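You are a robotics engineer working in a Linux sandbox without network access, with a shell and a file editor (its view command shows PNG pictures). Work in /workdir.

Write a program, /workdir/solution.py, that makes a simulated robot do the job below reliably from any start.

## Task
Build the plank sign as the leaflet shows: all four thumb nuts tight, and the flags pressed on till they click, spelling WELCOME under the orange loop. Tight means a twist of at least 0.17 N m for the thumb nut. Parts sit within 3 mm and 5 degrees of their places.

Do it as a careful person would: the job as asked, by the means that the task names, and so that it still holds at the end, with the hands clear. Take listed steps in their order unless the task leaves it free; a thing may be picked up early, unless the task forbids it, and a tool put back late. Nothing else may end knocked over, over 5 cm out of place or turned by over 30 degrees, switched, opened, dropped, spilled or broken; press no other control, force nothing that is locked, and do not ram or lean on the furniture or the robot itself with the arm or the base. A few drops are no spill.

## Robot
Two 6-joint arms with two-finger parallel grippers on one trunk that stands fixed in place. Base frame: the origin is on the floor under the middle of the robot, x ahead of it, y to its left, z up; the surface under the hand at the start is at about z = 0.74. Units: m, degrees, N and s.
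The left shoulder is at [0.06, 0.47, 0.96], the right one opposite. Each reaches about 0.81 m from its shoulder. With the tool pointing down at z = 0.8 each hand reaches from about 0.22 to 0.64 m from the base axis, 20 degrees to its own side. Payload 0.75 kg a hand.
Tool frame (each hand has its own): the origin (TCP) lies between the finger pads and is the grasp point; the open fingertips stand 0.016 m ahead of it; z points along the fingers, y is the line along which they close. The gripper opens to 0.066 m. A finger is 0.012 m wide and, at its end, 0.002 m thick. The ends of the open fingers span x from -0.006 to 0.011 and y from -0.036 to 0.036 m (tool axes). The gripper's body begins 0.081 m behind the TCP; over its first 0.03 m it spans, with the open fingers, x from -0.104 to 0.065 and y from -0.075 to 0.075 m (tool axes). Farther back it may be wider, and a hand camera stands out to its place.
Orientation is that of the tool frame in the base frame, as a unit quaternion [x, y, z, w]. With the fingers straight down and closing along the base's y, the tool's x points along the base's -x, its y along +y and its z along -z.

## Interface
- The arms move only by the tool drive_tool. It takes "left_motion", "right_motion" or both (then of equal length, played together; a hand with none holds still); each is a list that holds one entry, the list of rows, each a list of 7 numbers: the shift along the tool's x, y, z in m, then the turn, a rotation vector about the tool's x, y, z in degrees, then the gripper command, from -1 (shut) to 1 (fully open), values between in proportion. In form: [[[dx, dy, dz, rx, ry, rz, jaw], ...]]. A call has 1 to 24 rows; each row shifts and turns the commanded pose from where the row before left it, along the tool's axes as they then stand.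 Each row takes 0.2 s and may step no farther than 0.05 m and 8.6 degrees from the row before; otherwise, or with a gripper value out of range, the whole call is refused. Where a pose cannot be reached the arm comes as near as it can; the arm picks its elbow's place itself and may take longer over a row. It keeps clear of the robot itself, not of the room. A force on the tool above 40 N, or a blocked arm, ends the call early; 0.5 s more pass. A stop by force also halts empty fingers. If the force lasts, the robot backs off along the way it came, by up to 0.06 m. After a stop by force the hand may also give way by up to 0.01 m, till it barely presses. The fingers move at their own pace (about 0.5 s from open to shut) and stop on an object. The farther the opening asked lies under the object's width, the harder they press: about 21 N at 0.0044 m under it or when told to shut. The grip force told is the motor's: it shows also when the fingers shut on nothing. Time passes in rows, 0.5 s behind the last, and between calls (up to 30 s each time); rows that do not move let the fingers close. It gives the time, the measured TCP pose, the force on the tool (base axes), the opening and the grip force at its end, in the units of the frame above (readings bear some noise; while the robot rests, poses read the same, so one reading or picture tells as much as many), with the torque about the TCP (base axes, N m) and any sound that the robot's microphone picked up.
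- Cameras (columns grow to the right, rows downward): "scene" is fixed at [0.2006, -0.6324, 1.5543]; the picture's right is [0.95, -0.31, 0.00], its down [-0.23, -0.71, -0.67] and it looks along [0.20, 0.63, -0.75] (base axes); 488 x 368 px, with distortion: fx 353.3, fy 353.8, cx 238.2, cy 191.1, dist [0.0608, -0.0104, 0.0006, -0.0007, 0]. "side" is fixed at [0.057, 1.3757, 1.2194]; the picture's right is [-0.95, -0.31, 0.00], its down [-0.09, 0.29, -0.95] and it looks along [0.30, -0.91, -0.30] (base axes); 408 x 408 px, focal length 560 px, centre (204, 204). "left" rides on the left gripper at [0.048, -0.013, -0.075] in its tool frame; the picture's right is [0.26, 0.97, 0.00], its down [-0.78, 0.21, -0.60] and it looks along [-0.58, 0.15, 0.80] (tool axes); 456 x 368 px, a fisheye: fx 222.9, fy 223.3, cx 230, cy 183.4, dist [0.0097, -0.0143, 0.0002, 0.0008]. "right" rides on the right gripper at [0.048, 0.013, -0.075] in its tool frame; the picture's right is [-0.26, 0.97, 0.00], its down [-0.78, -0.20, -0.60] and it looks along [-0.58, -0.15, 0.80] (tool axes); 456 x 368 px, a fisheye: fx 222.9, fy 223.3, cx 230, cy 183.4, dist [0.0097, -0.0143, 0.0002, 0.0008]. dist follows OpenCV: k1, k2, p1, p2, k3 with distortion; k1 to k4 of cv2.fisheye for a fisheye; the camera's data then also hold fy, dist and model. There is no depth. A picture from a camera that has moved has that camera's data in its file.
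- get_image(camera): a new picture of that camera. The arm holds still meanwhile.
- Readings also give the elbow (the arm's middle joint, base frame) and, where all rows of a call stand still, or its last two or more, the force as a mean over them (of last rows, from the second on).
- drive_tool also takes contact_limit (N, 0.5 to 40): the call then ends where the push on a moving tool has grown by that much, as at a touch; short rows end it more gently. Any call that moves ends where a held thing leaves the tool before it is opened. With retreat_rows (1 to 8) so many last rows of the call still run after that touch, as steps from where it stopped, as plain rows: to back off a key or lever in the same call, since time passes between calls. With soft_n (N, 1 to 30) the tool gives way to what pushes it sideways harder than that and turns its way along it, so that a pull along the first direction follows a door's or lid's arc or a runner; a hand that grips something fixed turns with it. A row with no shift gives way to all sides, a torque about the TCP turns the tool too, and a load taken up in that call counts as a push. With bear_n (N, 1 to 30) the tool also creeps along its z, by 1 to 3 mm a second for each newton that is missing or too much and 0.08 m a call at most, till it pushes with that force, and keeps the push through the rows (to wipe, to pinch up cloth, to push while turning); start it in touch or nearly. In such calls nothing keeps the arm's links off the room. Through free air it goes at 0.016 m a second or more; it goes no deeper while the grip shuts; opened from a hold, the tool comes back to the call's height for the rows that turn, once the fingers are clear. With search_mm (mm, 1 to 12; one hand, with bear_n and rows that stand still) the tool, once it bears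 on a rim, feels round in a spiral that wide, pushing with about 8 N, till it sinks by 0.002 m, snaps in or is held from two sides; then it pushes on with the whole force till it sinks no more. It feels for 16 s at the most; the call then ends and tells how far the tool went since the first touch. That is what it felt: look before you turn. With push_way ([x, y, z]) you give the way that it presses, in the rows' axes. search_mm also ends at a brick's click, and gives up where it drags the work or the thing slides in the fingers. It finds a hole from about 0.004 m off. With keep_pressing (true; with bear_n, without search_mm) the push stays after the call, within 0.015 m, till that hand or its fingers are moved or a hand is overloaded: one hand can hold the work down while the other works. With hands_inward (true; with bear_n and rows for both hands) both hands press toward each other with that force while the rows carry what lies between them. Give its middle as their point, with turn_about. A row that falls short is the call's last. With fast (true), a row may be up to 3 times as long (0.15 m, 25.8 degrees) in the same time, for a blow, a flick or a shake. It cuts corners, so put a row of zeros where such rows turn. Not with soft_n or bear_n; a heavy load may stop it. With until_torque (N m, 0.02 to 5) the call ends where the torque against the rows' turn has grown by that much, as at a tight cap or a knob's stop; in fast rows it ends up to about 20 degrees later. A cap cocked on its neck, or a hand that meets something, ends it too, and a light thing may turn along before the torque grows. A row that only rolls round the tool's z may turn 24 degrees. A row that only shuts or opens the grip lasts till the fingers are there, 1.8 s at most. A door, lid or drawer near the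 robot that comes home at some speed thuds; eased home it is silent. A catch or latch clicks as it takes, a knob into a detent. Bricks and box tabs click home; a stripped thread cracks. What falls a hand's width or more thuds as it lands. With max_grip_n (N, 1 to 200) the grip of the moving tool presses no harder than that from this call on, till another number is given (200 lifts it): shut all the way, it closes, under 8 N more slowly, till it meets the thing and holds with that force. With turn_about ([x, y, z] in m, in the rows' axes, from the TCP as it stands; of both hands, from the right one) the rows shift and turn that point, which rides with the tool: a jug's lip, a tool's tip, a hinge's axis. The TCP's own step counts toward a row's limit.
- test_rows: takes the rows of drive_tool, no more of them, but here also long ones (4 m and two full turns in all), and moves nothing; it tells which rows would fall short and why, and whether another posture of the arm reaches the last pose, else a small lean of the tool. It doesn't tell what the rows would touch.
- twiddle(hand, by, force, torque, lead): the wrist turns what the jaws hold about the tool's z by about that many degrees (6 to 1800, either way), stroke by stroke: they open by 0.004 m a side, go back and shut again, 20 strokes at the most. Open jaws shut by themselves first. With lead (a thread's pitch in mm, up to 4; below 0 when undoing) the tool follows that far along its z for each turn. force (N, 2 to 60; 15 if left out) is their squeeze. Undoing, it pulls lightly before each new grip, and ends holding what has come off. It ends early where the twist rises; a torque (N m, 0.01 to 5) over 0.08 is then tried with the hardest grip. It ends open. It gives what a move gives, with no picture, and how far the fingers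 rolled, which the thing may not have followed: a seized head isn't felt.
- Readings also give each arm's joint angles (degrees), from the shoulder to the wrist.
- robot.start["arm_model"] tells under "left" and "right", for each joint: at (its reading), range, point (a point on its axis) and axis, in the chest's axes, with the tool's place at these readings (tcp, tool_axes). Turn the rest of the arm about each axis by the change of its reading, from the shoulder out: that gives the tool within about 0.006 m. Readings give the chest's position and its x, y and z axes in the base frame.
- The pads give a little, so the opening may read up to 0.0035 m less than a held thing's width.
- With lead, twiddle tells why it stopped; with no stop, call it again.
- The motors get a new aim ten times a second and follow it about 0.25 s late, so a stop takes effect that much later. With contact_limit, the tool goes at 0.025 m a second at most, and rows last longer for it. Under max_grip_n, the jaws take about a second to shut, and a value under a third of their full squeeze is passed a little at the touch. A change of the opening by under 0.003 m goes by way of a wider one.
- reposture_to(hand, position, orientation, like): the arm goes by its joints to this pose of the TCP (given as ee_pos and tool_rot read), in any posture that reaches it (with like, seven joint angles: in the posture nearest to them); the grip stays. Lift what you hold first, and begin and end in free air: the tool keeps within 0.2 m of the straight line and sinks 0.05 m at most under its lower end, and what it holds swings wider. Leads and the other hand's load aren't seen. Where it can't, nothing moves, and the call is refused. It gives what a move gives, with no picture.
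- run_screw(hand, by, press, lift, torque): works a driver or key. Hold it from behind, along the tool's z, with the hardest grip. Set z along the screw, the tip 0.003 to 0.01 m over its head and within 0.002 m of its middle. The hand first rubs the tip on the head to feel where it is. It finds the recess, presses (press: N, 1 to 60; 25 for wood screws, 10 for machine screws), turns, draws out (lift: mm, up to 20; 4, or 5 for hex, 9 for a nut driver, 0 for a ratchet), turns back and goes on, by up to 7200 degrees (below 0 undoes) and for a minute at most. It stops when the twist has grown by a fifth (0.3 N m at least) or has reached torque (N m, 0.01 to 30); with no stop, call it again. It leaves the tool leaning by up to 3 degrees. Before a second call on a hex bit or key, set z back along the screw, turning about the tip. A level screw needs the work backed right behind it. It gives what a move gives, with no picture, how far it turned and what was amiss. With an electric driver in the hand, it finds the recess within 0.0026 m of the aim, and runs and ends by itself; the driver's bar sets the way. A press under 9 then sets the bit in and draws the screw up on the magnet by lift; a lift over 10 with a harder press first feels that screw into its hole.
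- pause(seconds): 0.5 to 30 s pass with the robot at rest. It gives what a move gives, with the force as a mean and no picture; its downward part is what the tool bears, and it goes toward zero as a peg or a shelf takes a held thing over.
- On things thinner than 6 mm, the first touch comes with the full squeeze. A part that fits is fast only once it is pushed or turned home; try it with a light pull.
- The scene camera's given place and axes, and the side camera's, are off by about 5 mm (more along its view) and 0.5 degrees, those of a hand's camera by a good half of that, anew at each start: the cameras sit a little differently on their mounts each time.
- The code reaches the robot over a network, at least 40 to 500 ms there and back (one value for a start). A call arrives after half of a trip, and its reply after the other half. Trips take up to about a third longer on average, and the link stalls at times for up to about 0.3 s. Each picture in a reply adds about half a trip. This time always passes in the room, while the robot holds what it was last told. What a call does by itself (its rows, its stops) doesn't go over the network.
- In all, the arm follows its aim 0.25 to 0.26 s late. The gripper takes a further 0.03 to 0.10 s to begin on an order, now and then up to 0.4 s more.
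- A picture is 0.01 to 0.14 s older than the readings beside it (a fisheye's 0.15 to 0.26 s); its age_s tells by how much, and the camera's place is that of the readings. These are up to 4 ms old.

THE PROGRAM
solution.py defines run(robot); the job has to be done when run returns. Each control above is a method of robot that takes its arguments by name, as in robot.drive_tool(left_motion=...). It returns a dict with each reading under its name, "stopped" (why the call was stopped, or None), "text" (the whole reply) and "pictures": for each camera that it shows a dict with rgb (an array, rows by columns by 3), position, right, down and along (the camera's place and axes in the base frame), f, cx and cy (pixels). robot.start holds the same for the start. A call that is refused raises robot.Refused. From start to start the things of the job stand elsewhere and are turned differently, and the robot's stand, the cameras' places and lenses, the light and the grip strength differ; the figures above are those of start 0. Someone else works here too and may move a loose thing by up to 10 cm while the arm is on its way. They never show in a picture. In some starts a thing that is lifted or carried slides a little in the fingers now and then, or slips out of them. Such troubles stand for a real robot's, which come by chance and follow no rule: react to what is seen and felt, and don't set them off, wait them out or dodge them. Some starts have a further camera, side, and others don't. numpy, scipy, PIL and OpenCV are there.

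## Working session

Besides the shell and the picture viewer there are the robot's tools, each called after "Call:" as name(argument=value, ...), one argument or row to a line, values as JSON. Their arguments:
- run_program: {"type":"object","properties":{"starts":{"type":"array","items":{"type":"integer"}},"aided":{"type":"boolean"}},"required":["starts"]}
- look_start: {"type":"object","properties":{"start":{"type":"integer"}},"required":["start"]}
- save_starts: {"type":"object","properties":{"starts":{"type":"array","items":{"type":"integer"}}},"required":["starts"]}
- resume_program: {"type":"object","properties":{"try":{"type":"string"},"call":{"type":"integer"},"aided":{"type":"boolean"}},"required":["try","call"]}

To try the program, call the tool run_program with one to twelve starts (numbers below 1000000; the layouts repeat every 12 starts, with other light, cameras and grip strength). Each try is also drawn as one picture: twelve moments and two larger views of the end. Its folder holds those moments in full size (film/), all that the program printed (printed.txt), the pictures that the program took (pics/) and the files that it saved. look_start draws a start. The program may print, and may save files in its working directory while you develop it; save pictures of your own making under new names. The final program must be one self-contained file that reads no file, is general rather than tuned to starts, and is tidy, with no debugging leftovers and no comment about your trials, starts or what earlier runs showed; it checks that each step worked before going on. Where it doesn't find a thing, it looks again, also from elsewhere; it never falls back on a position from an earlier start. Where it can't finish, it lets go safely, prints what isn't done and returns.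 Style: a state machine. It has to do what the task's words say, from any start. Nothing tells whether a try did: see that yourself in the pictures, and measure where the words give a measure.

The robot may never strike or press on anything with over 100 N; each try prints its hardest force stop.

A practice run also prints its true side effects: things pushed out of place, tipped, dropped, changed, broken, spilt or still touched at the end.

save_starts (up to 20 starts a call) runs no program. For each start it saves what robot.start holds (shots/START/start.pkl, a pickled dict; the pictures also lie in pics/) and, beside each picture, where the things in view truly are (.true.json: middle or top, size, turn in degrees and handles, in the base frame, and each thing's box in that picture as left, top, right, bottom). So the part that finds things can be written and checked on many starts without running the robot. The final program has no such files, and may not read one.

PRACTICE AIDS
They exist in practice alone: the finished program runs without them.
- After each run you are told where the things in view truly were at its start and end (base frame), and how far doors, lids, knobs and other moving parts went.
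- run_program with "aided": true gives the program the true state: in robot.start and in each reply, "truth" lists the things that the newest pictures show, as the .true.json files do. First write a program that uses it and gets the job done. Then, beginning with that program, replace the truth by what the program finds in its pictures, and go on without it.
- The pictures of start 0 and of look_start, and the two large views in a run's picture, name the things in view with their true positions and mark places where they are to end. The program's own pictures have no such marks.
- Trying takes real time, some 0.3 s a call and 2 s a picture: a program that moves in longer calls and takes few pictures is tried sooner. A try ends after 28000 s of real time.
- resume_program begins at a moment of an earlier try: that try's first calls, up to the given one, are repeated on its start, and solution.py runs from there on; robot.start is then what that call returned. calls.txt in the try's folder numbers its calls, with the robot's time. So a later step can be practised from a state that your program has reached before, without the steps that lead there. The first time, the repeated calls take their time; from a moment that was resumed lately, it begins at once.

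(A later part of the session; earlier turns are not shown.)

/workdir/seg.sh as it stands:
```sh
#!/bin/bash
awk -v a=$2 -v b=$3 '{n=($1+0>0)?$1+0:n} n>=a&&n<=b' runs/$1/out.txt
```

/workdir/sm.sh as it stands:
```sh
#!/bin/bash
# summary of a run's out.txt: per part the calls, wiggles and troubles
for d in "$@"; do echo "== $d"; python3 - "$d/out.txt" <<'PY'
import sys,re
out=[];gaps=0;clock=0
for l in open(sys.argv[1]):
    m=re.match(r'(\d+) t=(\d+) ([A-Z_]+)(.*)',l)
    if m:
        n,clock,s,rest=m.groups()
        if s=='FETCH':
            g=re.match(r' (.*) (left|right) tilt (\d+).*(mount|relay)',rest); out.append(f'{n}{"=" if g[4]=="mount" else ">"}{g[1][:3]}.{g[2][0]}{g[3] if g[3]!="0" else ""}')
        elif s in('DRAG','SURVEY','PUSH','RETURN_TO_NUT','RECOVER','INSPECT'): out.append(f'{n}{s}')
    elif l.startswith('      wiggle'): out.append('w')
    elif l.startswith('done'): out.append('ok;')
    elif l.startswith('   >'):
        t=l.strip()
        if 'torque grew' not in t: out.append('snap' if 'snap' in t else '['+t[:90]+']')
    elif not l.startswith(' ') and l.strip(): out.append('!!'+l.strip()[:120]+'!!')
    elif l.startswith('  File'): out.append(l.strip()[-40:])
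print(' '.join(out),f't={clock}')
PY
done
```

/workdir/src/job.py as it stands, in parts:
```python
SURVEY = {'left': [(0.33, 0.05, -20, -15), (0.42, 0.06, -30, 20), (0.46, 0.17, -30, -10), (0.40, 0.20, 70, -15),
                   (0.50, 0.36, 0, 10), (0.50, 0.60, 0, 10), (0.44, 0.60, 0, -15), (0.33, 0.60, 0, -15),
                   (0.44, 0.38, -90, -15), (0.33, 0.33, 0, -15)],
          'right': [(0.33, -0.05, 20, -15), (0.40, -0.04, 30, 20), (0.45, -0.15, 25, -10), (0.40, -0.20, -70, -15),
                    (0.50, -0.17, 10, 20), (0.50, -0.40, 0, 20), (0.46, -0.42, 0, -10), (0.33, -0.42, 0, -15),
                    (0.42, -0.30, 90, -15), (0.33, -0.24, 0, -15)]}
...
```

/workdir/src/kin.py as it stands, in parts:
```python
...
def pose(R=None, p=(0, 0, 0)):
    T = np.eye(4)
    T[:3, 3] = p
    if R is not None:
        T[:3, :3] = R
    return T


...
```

```bash
cd /workdir; cat > tr.sh <<'E'
#!/bin/bash
# troubles only
for d in "$@"; do echo "== ${d##*_}: $(./sm.sh $d | tail -1 | sed 's/stopped in row [0-9]* (\([a-z]*\) hand)/\1/g; s/; the commanded pose[^]!]*//g; s/\[>[0-9]*  | [a-z]*: the held[^]]*\] //g' | tr ' ' '\n' | awk '{printf "%s ",$0}' | sed -E 's/[0-9]+[=>][a-zA-Z]+\.[lr][0-9]* (w |snap )?(snap |w )?ok; //g; s/[0-9]+SURVEY //g; s/[0-9]+RECOVER //g')"; done
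E
chmod +x tr.sh; ./tr.sh runs/033_* | cut -c1-1500
```

```text
== start32: 44>O.r 54DRAG 65DRAG 79DRAG 92DRAG 116DRAG 304>str.l 341>nut.r8 560>nut.r8 1201>W.r 1304>L.r31 1535>E.r 1549=E.r w w w snap ok; 1648INSPECT !!the sign is built!! t=2953 
== start33: 44>E.r16 60>nut.r 72DRAG 85DRAG 138>bla.l 266=str.l16 w w w ok; 329>nut.r 518>nut.r 727DRAG 738>nut.r8 972DRAG 986>nut.r37 996=nut.r w w w [>1203 right hand out of reach, approached as far as the arm can: row 1 (row 1: the arm can] !!tighten: the right hand fell short!! 1251RETURN_TO_NUT ok; 1285>W.r 1328>E.r 1380>L.l37 1610INSPECT !!the sign is built!! t=3126 
== start34: 44>M.r 54>O.r8 69>nut.r 78>nut.l 89DRAG 104DRAG 118=pur.l !!present: left: the held thing left the tool!! 173=pur.l w w w ok; 320=gre.l !!thread: left: the held thing left the tool!! ok; 447>str.l8 662>nut.r8 1027DRAG 1239>W.r24 1305>E.r8 1366>L.r37 1453=O.r w snap [>1524 heard: pop |] w snap ok; 1567>E.r24 1633INSPECT !!the sign is built!! t=3211 
== start35: 44>L.r8 57>C.r 69DRAG 83DRAG 96DRAG 109DRAG 120DRAG 135=pur.l w w w ok; 364>str.l 437=nut.r w !!run_down: the nut is not on its stud!! 607RETURN_TO_NUT ok; 891>nut.r16 1079>nut.r24 1552INSPECT !!the sign is built!! t=2776 
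== start36: 44>W.l16 59>nut.r8 70DRAG 83DRAG 144>bla.l 155=bla.l w w w ok; 351>nut.r16 549>nut.r16 721=nut.r !!fetch: the nut is not where it was!! 768=nut.r w !!run_down: the nut is not on its stud!! 1061>nut.l16 !!fetch: the fingers missed the nut!! !!survey: not all parts are to be seen!! 1157>nut.l16 !!fetch: the nut is not where it was!! !!survey: not all parts are to be seen!! !!choose: the nut is not to be seen!! 1294>nut.l24 !!fetch: the nut is not where it was!! t=2648 
== start37: 44>M.r 56>nut.r8 70DRAG 84DRAG 283>str.l8 328>nut.r8 525>nut.r8 718=nut.r !!fetch: the nut is not where it was!! 957>nut.r37 1139>W.r8 1291>C.r16 1474INSPECT !!the sign is built!! t=2777 
== start38: 44>O.r 54>nut.r 64DRAG 76DRAG 90DRAG 105DRAG 118=pur.l8 w w w w w !!thread: the left hand does not reach [ 0.4 -0.   0.8]!! 556=gre.l w w w ok; 700>str.l 738>nut.r 920>nut.r 1360>nut.r24 1379=nut.r !!fetch: the nut is not where it was!! 1425>nut.r24 !!fetch: the nut is not where it was!! !!survey: not all parts are to be seen!! 1515=nut.r !!thread: the nut does not go on!! 1609=nut.r !!present: the nut does not sit in the hand as it should!! 1677=nut.r w !!thread: the nut does not go on!! 1764=nut.r w w !!thread: the nut does not go on!! t=3414 
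== start39: 44>M.r8 59>nut.r 69>nut.l16 81DRAG 93DRAG 326>nut.r 338=nut.l w [>508 left hand out of reach, approached as far as the arm can: row 1 (row 1: the arm can't] !!tighten: the left hand fell short!! 555RETURN_TO_NUT ok; 599>nut.r 1164>W.r 1175=W.l w w snap w ok; 1260>E.r 1309>L.r16 1362>C.r 1406>O.r 1520INSPECT !!the sign is built!! t=3242 
== start40: 44>C.r 57>nut.r8 68DRAG 84DRAG 302>str.l 348>nut.r 359=nut.l w w w w w ok; 621>nut.r 633=nut.l w w w ok; 1068>nut.r24 1092=nut.r w w w ok; 1326DRAG 1341>W.r8 1394>E.r 1410=E.l w w snap ok; 1465>L.r8 1612=M.r w w snap ok; 1679=E.r w w snap ok; 1763INSPECT !!the sign is built!! t=3452 
== start41: 44DRAG 59DRAG 133=bla.l w w w ok; 266>str.l 724>nut.r 735=nut.l w !!run_down: the nut is not on its stud!! 901RETURN_TO_NUT ok; 965>nut.r !!fetch: the nut is not where it was!! 1012>nut.r 1247>E.r 1354>O.r16 1399>M.r24 1448>E.r31 1502INSPECT !!the sign is built!! t=3222 
== start42: 44>nut.r24 57>nut.r 68>nut.r 80DRAG 100DRAG 161>bla.l 316=str.l16 w w w ok; 381>nut.r 567>nut.r 581=nut.l w !!thread: the nut does not go on!! [>636 left hand out of reach, approached as far as the arm can: row 12 (row 12: the arm wou] !!recover: the left hand fell short!! 683>nut.l 1062>nut.r8 1293>W.r 1355>E.r 1398>L.r 1411=L.l w w snap ok; 1472>C.r 1526>O.r37 1672INSPECT !!the sign is built!! t=3733 
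== start43: 44>C.r16 62>L.r16 74>W.r31 85>E.r 98>nut.r 113DRAG 129DRAG 144DRAG 157DRAG 226>bla.l 400>nut.r 596>nut.r 817>nut.r37 1039>nut.r37 1233>W.r 1279>E.r 1329>L.r 1376>C.r 1388=C.l w w snap ok; 1533INSPECT !!the sign is built!! t=3576 
```

```bash
cd /workdir && ls && wc -l src/* && ls runs | tail -30 && cat build.sh tr.sh f.sh v/conf.json
```

```text
__pycache__
build.sh
cal1.py
cal2.py
cal3.py
cal4.py
cal5.py
cases.py
dev.py
e1.py
ed.py
f.sh
fing.py
geo1.py
geo2.py
geo3.py
geo4.py
geo5.py
j1.py
j2.py
lay.py
lg.py
mock.py
mont.py
nuts.py
old
pics
rect.py
redo.py
runs
seg.sh
shots
sm.sh
solution.py
src
start0
t1.py
t2.py
t3.py
t4.py
t5.py
t6.py
t7.py
tr.sh
v
w1.py
w10.py
w11.py
w12.py
w13.py
w14.py
w15.py
w16.py
w17.py
w18.py
w19.py
w2.py
w20.py
w21.py
w22.py
w23.py
w24.py
w25.py
w26.py
w27.py
w28.py
w29.py
w3.py
w30.py
w31.py
w32.py
w33.py
w4.py
w5.py
w6.py
w7.py
w8.py
w9.py
   325 src/arm.py
    92 src/calib.py
    85 src/cam.py
   102 src/drag.py
   131 src/find.py
   332 src/fit.py
     6 src/head.txt
   500 src/job.py
   112 src/kin.py
   179 src/plan.py
   124 src/scene.py
    58 src/shapes.py
   114 src/x.py
  2160 total
029_start0
029_start3
029_start4
029_start6
030_start12
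031_start12
031_start13
031_start14
031_start15
031_start16
031_start17
031_start18
031_start19
031_start20
031_start21
031_start22
031_start23
032_start12
033_start32
033_start33
033_start34
033_start35
033_start36
033_start37
033_start38
033_start39
033_start40
033_start41
033_start42
033_start43
#!/bin/bash
# ./build.sh [harness]: joins the sources into solution.py
cd /workdir; python3 - "$@" <<'PY'
import sys
parts=[open(f'src/{f}.py').read() for f in 'kin shapes cam fit arm calib find scene plan drag job'.split()]
imports=['from collections import namedtuple','','import cv2','import numpy as np','from scipy.optimize import linear_sum_assignment','from scipy.spatial.transform import Rotation as Rot']
body=['\n'.join(l for l in p.split('\n') if not l.startswith(('import ','from '))).strip('\n') for p in parts]
head=open('src/head.txt').read()
text=head+'\n'.join(imports)+'\n\n'+'\n\n\n'.join(body)+'\n'
for f in sys.argv[1:]: text+='\n\n'+open(f'src/{f}.py').read()
open('solution.py','w').write(text)
PY
python3 -m py_compile solution.py
#!/bin/bash
# troubles only
for d in "$@"; do echo "== ${d##*_}: $(./sm.sh $d | tail -1 | sed 's/stopped in row [0-9]* (\([a-z]*\) hand)/\1/g; s/; the commanded pose[^]!]*//g; s/\[>[0-9]*  | [a-z]*: the held[^]]*\] //g' | tr ' ' '\n' | awk '{printf "%s ",$0}' | sed -E 's/[0-9]+[=>][a-zA-Z]+\.[lr][0-9]* (w |snap )?(snap |w )?ok; //g; s/[0-9]+SURVEY //g; s/[0-9]+RECOVER //g')"; done
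#!/bin/bash
./seg.sh $1 $2 $3 | cut -c1-${4:-210} | sed 's/look board/lb/; s/trueoff/to/; s/ mv\[[^]]*\] err\[[^]]*\] F\(.*||\)/ F\1/'
{"setbacks":7,"wall":4300}
```

```bash
cd /workdir && cat src/job.py | head -420
```

```text
SURVEY = {'left': [(0.33, 0.05, -20, -15), (0.42, 0.06, -30, 20), (0.46, 0.17, -30, -10), (0.40, 0.20, 70, -15),
                   (0.50, 0.36, 0, 10), (0.50, 0.60, 0, 10), (0.44, 0.60, 0, -15), (0.33, 0.60, 0, -15),
                   (0.44, 0.38, -90, -15), (0.33, 0.33, 0, -15)],
          'right': [(0.33, -0.05, 20, -15), (0.40, -0.04, 30, 20), (0.45, -0.15, 25, -10), (0.40, -0.20, -70, -15),
                    (0.50, -0.17, 10, 20), (0.50, -0.40, 0, 20), (0.46, -0.42, 0, -10), (0.33, -0.42, 0, -15),
                    (0.42, -0.30, 90, -15), (0.33, -0.24, 0, -15)]}
SURVEY_HEIGHT = TABLE + 0.18
SLACK, MOST_PULLS, MOST_SETBACKS = 16 * MM, 7, 20
STROKE, FREE_STROKES, MOST_STROKES = 163 * DEG, 5, 16
SNUG, FIRM, TIGHT = 0.22, 0.26, 0.40
HOLD_DOWN = 18

Fitting = namedtuple('Fitting', 'hover on bottom sweep yaw leeway in_hand on_seat')
PLANK_FITTING = Fitting((27 * MM, 35 * MM), 19 * MM, 12 * MM, 4 * MM, 1.2 * DEG, (0.45, 0.45, 1, 0.4, 0.4, 0.13),
                        (1.5, 0.5, 0.7, 1, 6, 1), (0.3, 0.3, 0.05, 0.2, 0.03, 0.08))
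FITTINGS = {PLANK: PLANK_FITTING,
            ARROW: PLANK_FITTING._replace(hover=(18 * MM, 24 * MM), on=10.8 * MM, bottom=7.5 * MM),
            STRAP: Fitting((19 * MM, 19 * MM), 11.5 * MM, 7 * MM, 3 * MM, 1.5 * DEG, (0.45, 0.45, 1, 0.5, 0.5, 0.4),
                           (1.5, 0.5, 0.7, 1, 6, 1), (0.3, 0.3, 0.05, 0.2, 0.2, 0.3)),
            NUT: Fitting((14 * MM, 14 * MM), 7.5 * MM, 2.5 * MM, 2.5 * MM, 0, (0.4, 0.4, 1, 0.4, 0.4, 4),
                         (1.5, 0.5, 0.7, 0.3, 0.3, 0.01), (0.3, 0.3, 0.05, 0.2, 0.2, 0.01)),
            FLAG: Fitting((12 * MM, 12 * MM), 6 * MM, 2 * MM, 2.5 * MM, 0, (0.45, 0.45, 1, 0.5, 0.5, 0.8),
                          (1.5, 0.5, 0.7, 1, 2, 1.5), (0.3, 0.3, 0.05, 0.2, 0.2, 2))}


class Builder:
    """The state machine. Each state is a method that does its step, checks it and returns the next state."""

    def __init__(self, robot):
        self.robot = robot
        self.arms = [Arm(robot, side) for side in ('left', 'right')]
        self.arms[0].partner, self.arms[1].partner = self.arms[::-1]
        self.scene = Scene()
        self.planner = Planner(self.scene, self.arms)
        self.todo = list(LEAFLET)
        self.calibrated = self.lacking = self.inspected = False
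        self.setbacks = self.pulls = self.pushes = self.strokes = self.firm_steps = self.clicks = self.idle = 0
        self.pull = self.transfer = self.arm = self.part = self.seat = self.origin = self.watch = None

    def step(self, state):
        try:
            return state()
        except (Trouble, self.robot.Refused, np.linalg.LinAlgError) as trouble:
            print(f'{state.__name__}: {trouble}')
            self.setbacks += 1
            if state in (self.fetch, self.relay, self.present, self.thread):
                self.planner.failures.append((self.arm, self.arm.target))
            return self.recover if self.setbacks < MOST_SETBACKS + 2 else self.report

    # Seeing

    def look(self, arm, thing, watcher=None, extra=(), steady=False):
        """Takes a picture and fits a thing to it, together with what sits on it and what the hand holds.

        Steady, the hand has hardly moved since the last look, so that the thing's height and slant still hold.
        """
        views = [arm.picture()]
        if watcher:
            views.append(watcher.picture())
            views[1].spread = UNITS * ((2, 2, 1.5, 0.2, 0.2, 0.2) if self.watch else (4, 4, 3, 0.4, 0.4, 0.5))
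            views[1].reckoned = self.watch.tool if self.watch else views[1].reckoned
            self.watch = views[1]
        group = [thing] + (self.scene.mounted if thing is self.scene.board else []) + list(extra)
        fitted = group + [arm.held] * bool(arm.held)
        others = [each for each in self.scene.things if each not in fitted] + arm.bodies
        if steady:
            thing.expect(thing.local, (3, 3, 0.6, 0.15, 0.15, 1))
        else:
            thing.expect_resting((6, 6, 2, 0.35, 0.35, {BOARD: 1.5, NUT: 0.01, FLAG: 4}.get(thing.shape, 2)))
        if track(views, group, fitted, others) < 0.65:
            raise Trouble(f'the {thing.name} is not where it was')
        return views[0]

    def gaps(self, steady=False):
        """How far the held part's two ends are from their places on the board."""
        part = self.part
        watcher = self.arm.partner if part.shape in (PLANK, ARROW) else None
        view = self.look(self.arm, self.scene.board, watcher, steady=steady)
        ends = lift((part.shape.holes or [(0, 0)])[0] * np.array([[1], [-1]]))
        return apply(inv(self.scene.board.T) @ part.seen_in(view), ends) - apply(self.seat, ends)

    # Moving

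    def grasp(self, arm, thing, grasp):
        """Brings the fingers round a thing, looking on the way down, and shuts them; gives its pose in the hand."""
        def above(height):
            return stance(thing.T) @ flat(0, 0, height) @ grasp.T

        arm.partner.park()
        arm.aim_jaws(OPENING)
        arm.travel(above(HOVER))
        self.look(arm, thing)
        arm.aim_jaws(grasp.opening)
        for _ in range(3):
            arm.settle(above(grasp.depth + 6 * MM))
            self.look(arm, thing)
            if np.linalg.norm((above(0) - arm.tool)[:2, 3]) < 2.5 * MM:
                break
        arm.settle(above(0), (1, 1, 1, 0.5, 0.5, 0.5), 4 * MM)
        in_hand = inv(arm.tool) @ thing.T
        self.shut(arm, thing, grasp.width)
        return in_hand

    @staticmethod
    def shut(arm, thing, width):
        arm.grip(0)
        if not width - 4.5 * MM < arm.width < width + 8 * MM:
            raise Trouble(f'the fingers missed the {thing.name}')

    def hover(self, *heights):
        """The tool's pose that holds the part over its seat with its two ends at these heights."""
        holes = self.part.shape.holes
        slant = (heights[0] - heights[-1]) / (holes[-1][0] - holes[0][0]) if len(holes) > 1 else 0
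        over = self.scene.board.T @ raised(self.seat, np.mean(heights)) @ pose(rotation([0, slant, 0]))
        return over @ inv(self.part.local)

    def centre(self, heights):
        """Brings the held part's holes over their posts. A strap hides the studs, so it is aimed from beside them."""
        arm, leeway = self.arm, FITTINGS[self.part.shape].leeway
        beside = -22 * MM * np.sign(self.seat[0, 3]) * (self.part.shape is STRAP)
        arm.move(pose(None, beside * self.scene.board.T[:3, 0]) @ self.hover(*heights + 3 * MM), 4 * MM)
        self.gaps()
        if beside:
            return arm.settle(self.hover(*heights), leeway, 6 * MM)
        for _ in range(4):
            arm.creep(self.hover(*heights), leeway)
            gaps = self.gaps(True)
            if np.linalg.norm(gaps[:, :2], axis=1).max() < 1.2 * MM and np.abs(gaps[:, 2] - heights).max() < 2.5 * MM:
                break

    def hold_down(self):
        """The other hand presses on its end of the sign, so that the board does not turn with the nut."""
        holder, board = self.arm.partner, self.scene.board

        def tips(height):
            spots = apply(board.T, [(x, y, PLANK.height + height) for x in (-0.085, 0.085) for y in (-ROW, ROW)])
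            spot = spots[np.linalg.norm(spots - holder.shoulder, axis=1).argmin()]
            return down(spot, 0, 0, -15 * holder.outward) @ pose(None, (-PAD, 0, -TIP))

        holder.aim_jaws(2 * MM)
        holder.travel(tips(HOVER))
        self.look(holder, board)
        holder.settle(tips(4 * MM), (2, 2, 2, 1, 1, 2))
        if not holder.bear_down(HOLD_DOWN, 0.03):
            raise Trouble('the hand that holds the board down finds no rest')

    def lay_down(self, place):
        arm, part = self.arm, self.part
        arm.travel(raised(place, 8 * MM) @ inv(part.local))
        arm.settle(raised(place, 0.5 * MM) @ inv(part.local), step=3 * MM)
        self.let_go()
        part.lay(place)

    def let_go(self):
        """Opens the fingers; the part is then a loose one where the hand had it."""
        arm, part = self.arm, self.part
        if arm.held:
            part.local, part.parent, arm.held = part.T, None, None
        arm.grip(min(self.transfer.grasp.opening, arm.width + 13 * MM))

    def expect_on_seat(self, height, spread):
        self.part.parent = self.scene.board
        self.part.expect(raised(self.seat, height), (*spread, 0.5, 0.3, 10 * FITTINGS[self.part.shape].on_seat[5]))

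    def regrip(self):
        """Opens round the nut, sets the hand on the stud's axis, turns it back and shuts it; gives the nut's height."""
        arm, nut, board = self.arm, self.part, self.scene.board

        def on_axis(depth):
            tips = (board.T @ raised(self.seat, 0.7 * height - depth))[:3, 3]
            return fingertips_at(tips, heading(arm.tool) / DEG, 0, 1.5 * MM)

        arm.resume(True)
        arm.grip(0.037)
        self.expect_on_seat(np.clip((nut.local - self.seat)[2, 3] - 0.7 * MM, 0, 6 * MM), (0.3, 0.3, 1))
        self.look(arm, board, extra=[nut])
        if nut.match < 0.4 or np.linalg.norm((nut.local - self.seat)[:2, 3]) > 2.5 * MM:
            raise Trouble('the nut is not on its stud')
        height = np.clip((nut.local - self.seat)[2, 3] - 1 * MM, 0, 5 * MM)
        arm.creep(on_axis(7 * MM), (2, 2, 2.5, 1, 1, 5))
        arm.roll_to(-STROKE)
        self.idle = arm.wound_up
        arm.creep(on_axis(8.2 * MM), (0.9, 0.9, 1.3, 0.7, 0.7, 5))
        self.shut(arm, nut, 2 * NUT.radius)
        return height

    def turn(self, angle):
        """Turns the nut on, and gives the twist that it takes by the wrist's lag and by its reading."""
        arm = self.arm
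        arm.roll_to(min(arm.rolled + angle, STROKE))
        return 0.7 * (arm.wound_up - self.idle) + 0.3 * arm.twist

    def holds_well(self, least_match=0.6):
        wide = self.arm.width > self.transfer.grasp.width - 4.5 * MM
        return wide and self.part.support > 5 and self.part.match > least_match

    # States

    def survey(self):
        """Takes pictures of the whole table, each time from slightly other places, and finds what is still needed."""
        views, names = [], [name for name, _ in self.todo]
        x_shift, y_shift = ring(0.02, 5)[self.setbacks % 5] * (self.setbacks > 0)
        for arm in self.arms:
            arm.partner.park()
            arm.aim_jaws(OPENING)
            if arm.adrift:
                arm.anchor()
            for x, y, yaw, pitch in SURVEY[arm.side]:
                T = down((x + x_shift, y + y_shift, SURVEY_HEIGHT), yaw, pitch)
                if arm.posture(T) is not None:
                    arm.move(T, 0.045)
                    views.append(arm.picture())
                    views[-1].spread = WANDER
        if not self.calibrated:
            for arm in self.arms:
                arm.mount = pose(None, mount_shift([view for view in views if view.arm is arm])) @ arm.nominal_mount
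            align_pictures(self.arms, views)
        for arm in self.arms:
            arm.wood = table_tint([view for view in views if view.arm is arm])
        self.scene.find(views, names)
        for reaches in ((16, 10, 6), (6, 4, 3)):
            unknown = {} if self.calibrated else dict.fromkeys(self.arms, CALIBRATION)
            for arm, errors in adjust(views, self.scene.things + [self.scene.tray], reaches, shared=unknown).items():
                arm.errors = arm.errors + errors
            for view in views:
                view.reckon()
        self.scene.sift(names)
        self.calibrated, self.pull = True, None
        self.lacking = len(self.scene.loose) < len(names) and not self.lacking
        if self.lacking:
            raise Trouble('not all parts are to be seen')
        return self.choose

    def choose(self):
        """Picks what to do next for the first step of the leaflet that is not done."""
        if not self.todo:
            return self.report if self.inspected else self.inspect
        scene, (name, seat) = self.scene, self.todo[0]
        parts = [part for part in scene.loose if part.name == name]
        if not parts:
            raise Trouble(f'the {name} is not to be seen')
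        target = Thing(name, SHAPES[name], scene.board.T @ seat)
        nearest = min(parts, key=lambda part: target.distance(part.corners).min())
        finish = self.planner.on_seat(nearest, seat)
        blocked = not np.isfinite(finish.cost)
        if scene.is_threaded(nearest, seat) and not blocked:
            self.begin(finish)
            return self.return_to_nut if nearest.shape is NUT else self.verify
        for part in scene.loose:
            leans = part.shape not in LONG and stance(part.T)[2, 2] < 0.999
            in_the_way = part is not nearest and target.distance(part.corners).min() < 0.025 * blocked
            if (leans or in_the_way) and not any(scene.is_threaded(part, place) for _, place in self.todo):
                transfer = self.planner.aside(part, shunned=[scene.board])
                if transfer:
                    return self.begin(transfer)
        slack = 5 * MM if blocked else SLACK * (4 if target.shape is FLAG else 2 if scene.mounted else 1)
        if self.pulls < MOST_PULLS and Bench(scene, self.arms).astray > slack:
            return self.make_way
        if target.distance(nearest.corners).min() < 0.025:
            parts = [nearest]
        return self.begin(self.planner.to_seat(parts, seat))

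    def begin(self, transfer):
        if not transfer or not np.isfinite(transfer.cost):
            raise Trouble(f'no hand has a way to go on with the {self.todo[0][0]}')
        self.transfer, self.arm, self.part = transfer, transfer.arm, transfer.part
        self.seat = inv(self.scene.board.T) @ transfer.place
        self.origin, self.watch, self.clicks = self.part.T, None, self.arm.clicks
        self.pushes = self.strokes = self.firm_steps = 0
        return self.fetch

    def make_way(self):
        """Plans the board's way to where the hands reach it, and takes a part out of that way if one lies in it."""
        bench = Bench(self.scene, self.arms)
        self.pull = self.pull or bench.plan()
        parts, met = bench.in_the_way(self.pull.swept)
        if not met.any():
            return self.drag
        swept = [Thing('board', BOARD, flat(x, y, TABLE, turn / DEG)) for x, y, turn in self.pull.swept]
        for part in (part for part, near in zip(parts, met) if near):
            transfer = self.planner.aside(part, shunned=swept)
            if transfer:
                return self.begin(transfer)
        return self.drag

    def drag(self):
        """Draws the board along by one of its studs."""
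        (arm, stud, grasp, path, _), board = self.pull, self.scene.board
        self.pull, self.pulls = None, self.pulls + 1
        self.grasp(arm, board, grasp)
        height, joints = board.T[2, 3], [arm.goal]
        path = trail(np.r_[board.T[:2, 3], heading(board.T)][None], stud, turned_by(path[-1], stud))[1:, 0]
        for x, y, turn in path:
            joints += arm.line(flat(x, y, height, turn / DEG) @ grasp.T, 5 * MM, joints[-1])
        arm.follow(joints[1:])
        board.local = arm.tool @ inv(grasp.T)
        arm.ease()
        arm.grip(grasp.opening)
        arm.follow(arm.way_up(CLEAR + 0.04))
        self.look(arm, board)
        return self.choose

    def fetch(self):
        """Takes up a part."""
        arm, part, grasp = self.arm, self.part, self.transfer.grasp
        in_hand = self.grasp(arm, part, grasp)
        self.origin = part.T
        offset = difference(in_hand, inv(grasp.T)) * [1, 0, 1, 0, part.shape is not NUT, 0]
        part.parent, arm.held = arm, part
        part.expect(shifted(inv(grasp.T), offset), FITTINGS[part.shape].in_hand)
        return self.present if self.transfer.mounts else self.relay

    def relay(self):
        """Lays the part down on a free spot, to be taken anew."""
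        self.lay_down(self.transfer.place)
        return self.choose

    def present(self):
        """Carries the part over its seat; the other hand's camera comes to watch a plank's far end."""
        arm, part = self.arm, self.part
        arm.travel(self.hover(CLEAR + 0.004 - (self.scene.board.T @ self.seat)[2, 3] + part.shape.height))
        if part.shape in (PLANK, ARROW):
            watcher, to_camera = arm.partner, unit(arm.tool[:3, 0] * [1, 1, 0])
            spot = part.T[:3, 3] + 0.245 * to_camera + [0.015, 0, 0]
            watcher.aim_jaws(3 * MM)
            watcher.travel(down(lift(spot[:2], TABLE + 0.11)))
        if part.shape is NUT:
            self.hold_down()
        part.expect(part.local, np.array(FITTINGS[part.shape].in_hand) * [2, 1, 2, 1, 1, 1])
        self.gaps()
        if not self.holds_well(0.25 if part.shape is NUT else 0.6):
            raise Trouble(f'the {part.name} does not sit in the hand as it should')
        return self.thread

    def thread(self):
        """Works the part's holes onto their posts."""
        arm, part, fitting = self.arm, self.part, FITTINGS[self.part.shape]
        on = np.zeros(2, bool)
        for _ in range(7):
            part.expect(part.local, fitting.in_hand)
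            if on.any() and part.shape in (PLANK, ARROW):
                self.centre(np.where(on, fitting.bottom, POSTS[part.shape] + 4 * MM))
            else:
                self.centre(np.array(fitting.hover[::-1 if part.local[0, 0] > 0 else 1]))
            if not self.holds_well(0.5):
                break
            arm.wiggle(self.hover(fitting.bottom), POSTS[part.shape] - fitting.bottom, fitting.sweep, fitting.yaw,
                       1.7 * MM if part.shape in LONG else 0.8 * MM)
            part.expect(part.local, np.array(fitting.in_hand) * [1, 1, 2, 1, 1, 1])
            gaps = self.gaps(True)
            if not self.holds_well():
                break
            on = (gaps[:, 2] < fitting.on) & (np.linalg.norm(gaps[:, :2], axis=1) < (4 * MM if part.shape in LONG else 2.2 * MM))
            if on.all():
                return {NUT: self.start_nut, FLAG: self.press}.get(part.shape, self.release)
        arm.ease()
        arm.move(self.hover(POSTS[part.shape] + 0.012), 3 * MM)
        raise Trouble(f'the {part.name} does not go on')

    def release(self):
        """Lets a plank or a strap slide home on its posts."""
        self.let_go()
        return self.verify

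    def press(self):
        """Presses the held flag onto its peg."""
        if self.arm.clicks == self.clicks:
            self.arm.bear_down(20, 0.02)
        self.let_go()
        self.arm.ease()
        return self.verify

    def push(self):
        """Presses a part that stands proud of its seat home with the shut fingertips."""
        arm, part = self.arm, self.part
        self.pushes += 1
        if self.pushes > 3:
            raise Trouble(f'the {part.name} does not go home')
        top = level(part.T) @ flat(0, 12 * MM * (part.shape is ARROW), 0)
        tips = top @ pose(self.transfer.grasp.T[:3, :3]) @ pose(None, (-PAD, 0, -TIP))
        arm.grip(0)
        arm.settle(raised(tips, 4 * MM), (0.7, 0.7, 1, 1, 1, 2))
        arm.bear_down(20 + 4 * self.pushes if part.shape is FLAG else 12, 0.03)
        arm.ease()
        return self.verify

    def return_to_nut(self):
        """Takes hold of a nut that sits on its stud, where it may be anywhere on its way down."""
        self.part.lay(flat(*self.part.T[:3, 3], heading(self.transfer.place) / DEG))
        self.grasp(self.arm, self.part, self.transfer.grasp)
        self.hold_down()
        self.strokes = FREE_STROKES
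        return self.start_nut

    def start_nut(self):
        """From now on the nut belongs to the board."""
        self.part.local, self.part.parent = inv(self.scene.board.T) @ self.part.T, self.scene.board
        self.arm.held = None
        return self.run_down

    def run_down(self):
        """Turns the nut stroke by stroke, and in smaller steps near the strap, till the twist rises."""
        while self.strokes < MOST_STROKES:
            self.strokes += 1
            steps = 4 if self.regrip() > 0.5 * MM and self.strokes <= FREE_STROKES else 26
            if any(self.turn(2 * STROKE / steps) > SNUG for _ in range(steps)):
                return self.tighten
        raise Trouble('the nut does not get tight')

    def tighten(self):
        """Takes a new grip and turns the nut on in small steps till the twist is reached or the fingers slip."""
        self.regrip()
        for _ in range(14):
            twist = self.turn(4 * DEG)
            self.firm_steps += twist > FIRM
            if twist > TIGHT or self.firm_steps > 7:
                self.let_go()
                self.arm.ease()
                return self.verify
            if self.arm.width < 20 * MM:
```

```bash
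cd /workdir && sed -n 420,500p src/job.py; cat src/arm.py
```

```text
            if self.arm.width < 20 * MM:
                break
        return self.run_down

    def verify(self):
        """Looks whether the part that was let go sits in its place."""
        arm, part, board = self.arm, self.part, self.scene.board
        if self.watch is None:
            arm.partner.park()
        above = raised(board.T @ self.seat, HOVER) @ self.transfer.grasp.T
        arm.follow(arm.way_up(above[2, 3] - 0.015))
        arm.aim_jaws(OPENING)
        arm.travel(above)
        part.parent = board
        part.expect(self.seat, FITTINGS[part.shape].on_seat)
        self.look(arm, board, self.watch and self.watch.arm, [part])
        if part.match < 0.8:
            self.expect_on_seat(1 * MM, (1.5, 1.5, 3))
            self.look(arm, board, self.watch and self.watch.arm, [part])
        off = difference(part.local, self.seat)
        if part.match < 0.4 or np.linalg.norm(off[:2]) > 3 * MM or abs(off[5]) > 5 * DEG:
            raise Trouble(f'the {part.name} is not in its place')
        if part.shape is NUT and off[2] > 3 * MM:
            raise Trouble('the nut is not down on the strap')
        silent = part.shape is FLAG and arm.clicks == self.clicks and self.pushes < 2
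        if silent or off[2] > 3 * MM:
            return self.push
        self.scene.mount(part, self.seat, FITTINGS[part.shape].on_seat)
        print('done:', self.todo.pop(0)[0])
        self.pulls = 0
        return self.choose

    def recover(self):
        """Puts back what the hand carries, or lets go of what rests on something, and takes the hands away."""
        for arm in self.arms:
            arm.resume()
            part = arm.held
            if part:
                height = (inv(self.scene.board.T) @ part.T - self.seat)[2, 3]
                carried = height > POSTS[part.shape] + 3 * MM and arm.width > self.transfer.grasp.width - 5 * MM
                try:
                    self.lay_down(self.origin) if carried else self.let_go()
                finally:
                    arm.held = None
            arm.grip(min(arm.width + 13 * MM, OPENING))
            arm.park()
        return self.survey if self.todo and self.setbacks < MOST_SETBACKS else self.report

    def inspect(self):
        """A last look along the flags; one that has come off is put on again, and all are pressed if one has popped."""
        self.inspected, scene = True, self.scene
        flags = [part for part in scene.mounted if part.shape is FLAG]
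        flags.sort(key=lambda flag: flag.local[0, 3])
        popped = sum(arm.clicks for arm in self.arms) < len(flags)
        for group in (flags[:4], flags[4:]):
            transfer = self.planner.on_seat(group[1], group[1].expected)
            arm = transfer.arm
            arm.partner.park()
            arm.aim_jaws(OPENING)
            arm.travel(raised(transfer.place, HOVER) @ transfer.grasp.T)
            self.look(arm, scene.board)
            for flag in group:
                if popped or flag.support > 15 and flag.match < 0.4:
                    scene.mounted.remove(flag)
                    self.todo.append((flag.name, flag.expected))
        return self.survey if self.todo else self.report

    def report(self):
        for arm in self.arms:
            try:
                arm.park()
            except (Trouble, self.robot.Refused) as trouble:
                print(f'the {arm.side} hand is not clear: {trouble}')
        print('not done: ' + ', '.join(name for name, _ in self.todo) if self.todo else 'the sign is built')


def run(robot):
    builder = Builder(robot)
    state = builder.survey
    while state:
        state = builder.step(state)
FRICTION = np.radians([0.07, 0.78, 0.4, 0.12, 0.15, 0.1])
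SAG = np.radians([0, -1.05, -0.47, 0, 0.1, 0])
JOINT_ROOM = np.radians([4, 0.5, 4, 4, 4, 4])
TRIM = 0.5 * DEG
WRIST_STIFFNESS = 0.16 / DEG
SWEEP_ROWS = 22
LOOSE = (1.5, 1.5, 1.5, 0.5, 0.5, 0.5)
WRIST, OPENING, TIP = 0.2, 66 * MM, 16 * MM
NEAREST, REACH, FARTHEST, SPAN = 0.24, 0.575, 0.594, 0.606
CLEAR = TABLE + 0.058
FLIP = down((0, 0, 0))
HAND_BODIES = [(Shape(box(34, 76), 0.040), 0.004, -0.024), (Shape(box(56, 124), 0.056), 0.0, -0.080),
               (Shape(box(190, 150), 0.080), -0.03, -0.155)]


class Trouble(Exception):
    """A step did not go as it should."""


class Arm:
    """One arm. Poses are those that the tool truly has, as far as the calibration knows."""

    def __init__(self, robot, side):
        self.robot, self.side = robot, side
        self.outward = 1 if side == 'left' else -1
        self.chain = Chain(robot.start['arm_model'][side], np.array(robot.start['chest position']))
        self.shoulder = self.chain.point[1]
        self.clockwise = np.sign(self.chain.axis[5] @ self.chain.home[:3, 2])
        self.nominal_mount = inv(self.chain.home) @ View(robot.start['pictures'][side]).T
        self.mount = self.nominal_mount.copy()
        self.errors = np.zeros(12)
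        self.jaw, self.held, self.wood, self.clicks, self.partner = 1.0, None, np.zeros(2), 0, None
        self.bodies = [Thing('hand', shape, pose(FLIP[:3, :3], (x, 0, z)), self) for shape, x, z in HAND_BODIES]
        self.halted(robot.start)

    def ask(self, control, **arguments):
        """Calls one of the robot's controls, and counts the catches that are heard to take or to come undone."""
        reply = getattr(self.robot, control)(**arguments)
        heard = reply.get('heard') or ''
        self.clicks += heard.count('snap') + heard.count('click') - heard.count('pop')
        return reply

    def read(self, reply):
        self.reply = reply
        self.reading = pose(Rot.from_quat(reply[self.side + '_tool_rot']).as_matrix(), reply[self.side + '_ee_pos'])
        rough = np.radians(np.array(reply[self.side + '_joint angles'])[self.chain.used])
        self.joints = self.exact_joints(self.reading, rough)
        self.width = reply[self.side + '_width']
        self.force = np.array(reply[self.side + '_contact_force'])
        self.twist = reply[self.side + '_wrist_torque'][2]

    def exact_joints(self, reading, rough):
        joints = self.chain.inverse(reading, rough)
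        return rough if joints is None or np.abs(joints - rough).max() > 3 * DEG else joints

    def halted(self, reply):
        """After a stop the robot aims anew, about where the arm stands."""
        self.read(reply)
        self.lead, self.adrift = np.zeros(6), True
        self.command = self.joints + self.offset(self.joints, self.lead)
        self.aim = self.chain.forward(self.command)[0]
        self.resume()

    def anchor(self):
        """Rows count from the robot's own aim, which it does not tell; a move by the joints makes that aim known."""
        self.command = self.joints + self.offset(self.joints, self.lead)
        self.aim = self.chain.forward(self.command)[0]
        self.read(self.ask('reposture_to', hand=self.side, position=self.aim[:3, 3].tolist(),
                           orientation=Rot.from_matrix(self.aim[:3, :3]).as_quat().tolist(),
                           like=list(self.reply[self.side + '_joint angles'])))
        self.adrift = False
        self.resume()

    def offset(self, joints, lead):
        """How far the aim has to lie from the joints; at the shoulder, sag and friction grow with the reach."""
        reach = np.linalg.norm((self.chain.forward(joints)[0][:3, 3] - self.shoulder)[:2])
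        return (lead + SAG) * [1, reach / 0.45, 1, 1, 1, 1]

    def resume(self, trimmed=False):
        """Takes the present place as the beginning of the next move; trimmed, the aim keeps its offset from it."""
        self.goal = self.joints.copy()
        most = TRIM * trimmed
        self.trim = np.clip(self.command - self.joints - self.offset(self.joints, self.lead), -most, most)

    def forward(self, joints):
        """The true pose at these joint readings, and how it changes with the twelve calibration errors."""
        T, J = self.chain.forward(joints + self.errors[:6])
        lever = np.c_[J, np.eye(6)[:, :3], np.r_[T[:3, :3], np.zeros((3, 3))]]
        T[:3, 3] += lever[:3, 6:] @ self.errors[6:]
        return T, lever

    def inverse(self, T, seed):
        flange = pose(T[:3, :3], T[:3, 3] - self.errors[6:9] - T[:3, :3] @ self.errors[9:])
        joints = self.chain.inverse(flange, seed + self.errors[:6])
        return None if joints is None else joints - self.errors[:6]

    @property
    def tool(self):
        return self.forward(self.joints)[0]

    @property
    def target(self):
        return self.forward(self.goal)[0]

    def seen_in(self, view):
        return view.tool if view is not None and view.arm is self else self.tool

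    def stretch(self, T):
        return np.linalg.norm(T[..., :3, 3] - WRIST * T[..., :3, 2] - self.shoulder, axis=-1)

    def stoop(self, T):
        """About how far the upper arm leans from the vertical, apart from a constant."""
        stretch = self.stretch(T)
        height = T[..., 2, 3] - WRIST * T[..., 2, 2] - self.shoulder[2]
        return np.arccos(height / stretch) - np.arccos(np.minimum(stretch / SPAN, 1))

    def strain(self, T, farthest):
        """What speaks against each of these poses: it grows toward the limits of the joints, and is infinite beyond."""
        stretch, roll = self.stretch(T), np.abs(self.swing_and_roll(T)[1])
        spare = self.chain.range[1, 1] - self.chain.at[1] - self.stoop(T) + self.stoop(self.chain.home)
        cost = (np.maximum(stretch - 0.55, 0) / 0.02) ** 2 + np.maximum(3 - spare / (2 * DEG), 0) ** 2 + 0.3 * (roll / np.pi) ** 2
        return np.where((stretch > NEAREST + 0.01) & (stretch < farthest) & (spare > 0.8 * DEG) & (roll < 168 * DEG), cost, np.inf)

    def swing_and_roll(self, T):
        """About where the first and the last joint stand for poses with the hand about upright."""
        out, home = T[..., :3, 3] - WRIST * T[..., :3, 2] - self.shoulder, self.chain.home[:3, 3] - self.shoulder
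        swing = np.arctan2(out[..., 1], out[..., 0]) - np.arctan2(home[1], home[0])
        roll = (heading(T) - heading(self.chain.home) - swing) * np.sign(self.chain.axis[5, 2])
        return self.chain.at[0] + swing * self.chain.axis[0, 2], wrapped(self.chain.at[5] + roll)

    def posture(self, T):
        """Joint readings for a pose with the hand about upright, or None where the arm does not get there."""
        if not NEAREST < self.stretch(T) < FARTHEST:
            return None
        seed = self.chain.at.copy()
        seed[[0, 5]] = self.swing_and_roll(T)
        joints = self.inverse(T, seed)
        if joints is None:
            return None
        joints[5] = wrapped(joints[5])
        room = np.minimum(joints - self.chain.range[:, 0], self.chain.range[:, 1] - joints)
        return joints if (room > JOINT_ROOM).all() and joints[4] > 12 * DEG else None

    def line(self, T, step=0.03, start=None):
        """Joint readings along the straight way to a pose."""
        start = self.goal if start is None else start
        end = self.posture(T)
        if end is None:
            raise Trouble(f'the {self.side} hand does not reach {T[:3, 3].round(3)}')
        begin = self.forward(start)[0]
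        middle = self.forward((start + end) / 2)[0]
        turn = sum(np.linalg.norm(difference(middle, other)[3:]) for other in (begin, T))
        count = int(max(np.linalg.norm(T[:3, 3] - begin[:3, 3]) / step, turn / (6.5 * DEG))) + 1
        path = []
        for share in np.arange(1, count + 1) / count:
            between = start + share * (end - start)
            wanted = pose(self.forward(between)[0][:3, :3], begin[:3, 3] + share * (T[:3, 3] - begin[:3, 3]))
            joints = self.inverse(wanted, between) if self.stretch(wanted) < FARTHEST + 4 * MM else None
            path.append(between if joints is None else joints)
        return path

    def row(self, shift, turn):
        """The robot takes a row to 0.1 mm and 0.01 degrees, and its aim is reckoned on in the same way."""
        shift, turn = np.round(shift, 4), np.round(turn / DEG, 2)
        self.aim = self.aim @ pose(rotation(turn * DEG), shift)
        return [*shift.tolist(), *turn.tolist(), self.jaw]

    def rows_to(self, joints, lead):
        self.goal, self.lead, self.command = joints, lead, joints + self.offset(joints, lead) + self.trim
        wanted, rows = self.chain.forward(self.command)[0], []
        way = difference(wanted, self.aim)
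        for left in range(int(max(np.linalg.norm(way[:3]) / 0.049, np.linalg.norm(way[3:]) / (8.5 * DEG))) + 1, 0, -1):
            step = inv(self.aim) @ wanted
            rows.append(self.row(step[:3, 3] / left, rotvec(step[:3, :3]) / left))
        return rows

    def still(self, count):
        return [[0.0] * 6 + [self.jaw]] * count

    def follow(self, path):
        """Drives through joint readings; each joint's aim leads it by what its friction holds back."""
        rows = []
        for joints in path:
            self.trim = self.trim * np.exp(-np.abs(joints - self.goal) / (5 * DEG))
            rows += self.rows_to(joints, np.clip(self.lead + 8 * (joints - self.goal), -FRICTION, FRICTION))
        rows += self.still(2)
        for first in range(0, len(rows), 24):
            self.drive(rows[first:first + 24])

    def drive(self, rows):
        reply = self.ask('drive_tool', **{self.side + '_motion': [rows]})
        self.read(reply)
        if reply['stopped'] or 'out of reach' in reply['text']:
            self.halted(reply)
            self.partner.halted(reply)
            raise Trouble(reply['stopped'] or f'the {self.side} hand fell short')

    def move(self, T, step=0.03):
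        self.follow(self.line(T, step))

    def shift(self, by, step=0.03):
        self.move(pose(None, by) @ self.target, step)

    def way_up(self, height):
        """The way straight up to a height of the TCP; at the end of the reach it draws the hand in a little."""
        here = self.target
        if here[2, 3] > height - 2 * MM:
            return [self.goal]
        above = raised(here, height - here[2, 3])
        inward = lift(unit((self.shoulder - here[:3, 3])[:2]))
        return self.line(pose(None, inward * max(self.stretch(above) - FARTHEST + 4 * MM, 0)) @ above, 0.015)

    def travel(self, T):
        """Goes up, across and down to a pose, so that the fingers and their load pass over all that lies about."""
        load = self.held.shape.height + 0.05 * self.held.shape.radius if self.held else 0
        height = max(CLEAR + TIP + load, T[2, 3])
        if self.adrift:
            self.follow(self.way_up(height + 0.02))
            self.anchor()
        path = self.way_up(height)
        path += path[-1:] + self.line(raised(T, height - T[2, 3]), 0.03 if self.held else 0.045, path[-1])
        self.follow(path + path[-1:] + self.line(T, 0.015, path[-1]))

    def park(self):
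        home = down((0.3, 0.45 * self.outward, 0.98))
        if np.linalg.norm(home[:3, 3] - self.target[:3, 3]) > 0.02:
            path = self.way_up(CLEAR + 0.05)
            self.follow(path + self.line(home, 0.045, path[-1]))
        if self.adrift:
            self.anchor()

    def nudge(self, twist, leeway):
        """A small correction from where the tool stands, by the joints that give it with the least turning."""
        self.resume(True)
        before, J = self.joints, self.forward(self.joints)[1][:, :6] / leeway[:, None]
        change = np.zeros(6)
        for _ in range(3):
            cost = np.where(change * self.lead < 0, 4.0, 1.0) / (0.6 * DEG) ** 2
            change = np.linalg.solve(J.T @ J + np.diag(cost), J.T @ (twist / leeway))
        moving = np.abs(change) > 0.025 * DEG
        limit = np.where(moving, np.sign(change) * FRICTION, self.lead)
        self.drive(self.rows_to(before + change, self.lead + 0.85 * (limit - self.lead)) + self.still(1))
        stuck = moving & ((self.joints - before) * np.sign(change) < 0.4 * np.abs(change))
        self.lead = np.where(stuck, 0.7 * limit, limit)

    def creep(self, T, leeway, tries=8):
        """Takes out what the arm's weight and friction leave of the way to a pose."""
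        leeway = np.array(leeway) * UNITS
        for n in range(tries):
            miss = difference(T, self.tool)
            if (np.abs(miss) < leeway * (1 + 0.15 * n)).all():
                break
            self.nudge(miss, leeway)
        self.resume(True)

    def settle(self, T, leeway=LOOSE, step=0.01):
        self.move(T, step)
        self.creep(T, leeway)

    def wiggle(self, end, tight, radius, yaw, pace):
        """Sinks to a pose while the tool sweeps to and fro. Over the last, tight stretch it may come to rest sooner."""
        middle = self.target
        depth, stalled, phase = (middle - end)[2, 3], 0.0, 0.0
        for _ in range(int(depth / pace) + 8):
            path, left = [self.goal], (self.tool - end)[2, 3]
            if left < 0.7 * MM or stalled > 3 * MM:
                break
            sink = min(left, pace if left < tight + 3 * MM else 2 * MM)
            way = difference(end, middle) * sink / left
            way[2] = -sink
            for _ in range(SWEEP_ROWS):
                phase, middle = phase + 30 * DEG, shifted(middle, way / SWEEP_ROWS)
                lean = radius / (WRIST + TIP) * np.sin(phase) * np.array([np.cos(0.22 * phase), np.sin(0.22 * phase), 0])
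                turn = rotation(lean + UP * yaw * np.clip(1 - left / depth, 0, 1) * np.sin(1.37 * phase))
                joints = self.inverse(middle @ pose(turn, (turn[:, 2] - UP) * WRIST), path[-1])
                path.append(path[-1] if joints is None else joints)
            self.follow(path[1:])
            above = (self.tool - end)[2, 3]
            stalled = max(stalled + sink - (left - above), 0) * (above < tight + 2 * MM)
        self.move(middle, 1 * MM)

    def bear_down(self, force, farthest):
        """Presses down step by step till something clicks or the force is reached; tells whether either came."""
        clicks = self.clicks
        for _ in range(int(farthest / (2 * MM))):
            self.shift(-2 * MM * UP, 1 * MM)
            if self.clicks > clicks or self.force[2] > force:
                return True
        return False

    def ease(self):
        self.resume()
        self.lead = np.zeros(6)
        self.follow([self.goal])

    @property
    def rolled(self):
        """The last joint's command, counted clockwise for a hand that points down."""
        return self.command[5] * self.clockwise

    @property
    def wound_up(self):
        """The twist with which the last joint pulls clockwise, from how far it lags behind its command."""
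        return (self.command - self.joints)[5] * self.clockwise * WRIST_STIFFNESS

    def roll_to(self, angle):
        """Turns the last joint. That shakes the other joints loose, so they are eased."""
        turn = angle - self.rolled
        count = int(abs(turn) / (23.5 * DEG)) + 1
        self.resume()
        rows = self.rows_to(np.r_[self.joints[:5], self.command[5]], np.zeros(6))
        self.goal[5] = self.command[5] = angle * self.clockwise
        self.drive(rows + [self.row(np.zeros(3), UP * turn / count) for _ in range(count)] + self.still(1))

    def aim_jaws(self, width):
        self.jaw = float(np.clip(2 * width / OPENING - 1, -1, 1))

    def grip(self, width):
        self.aim_jaws(width)
        self.drive(self.still(1))

    def picture(self):
        view = View(self.ask('get_image', camera=self.side)['pictures'][self.side], self)
        self.joints = view.joints
        return view
```

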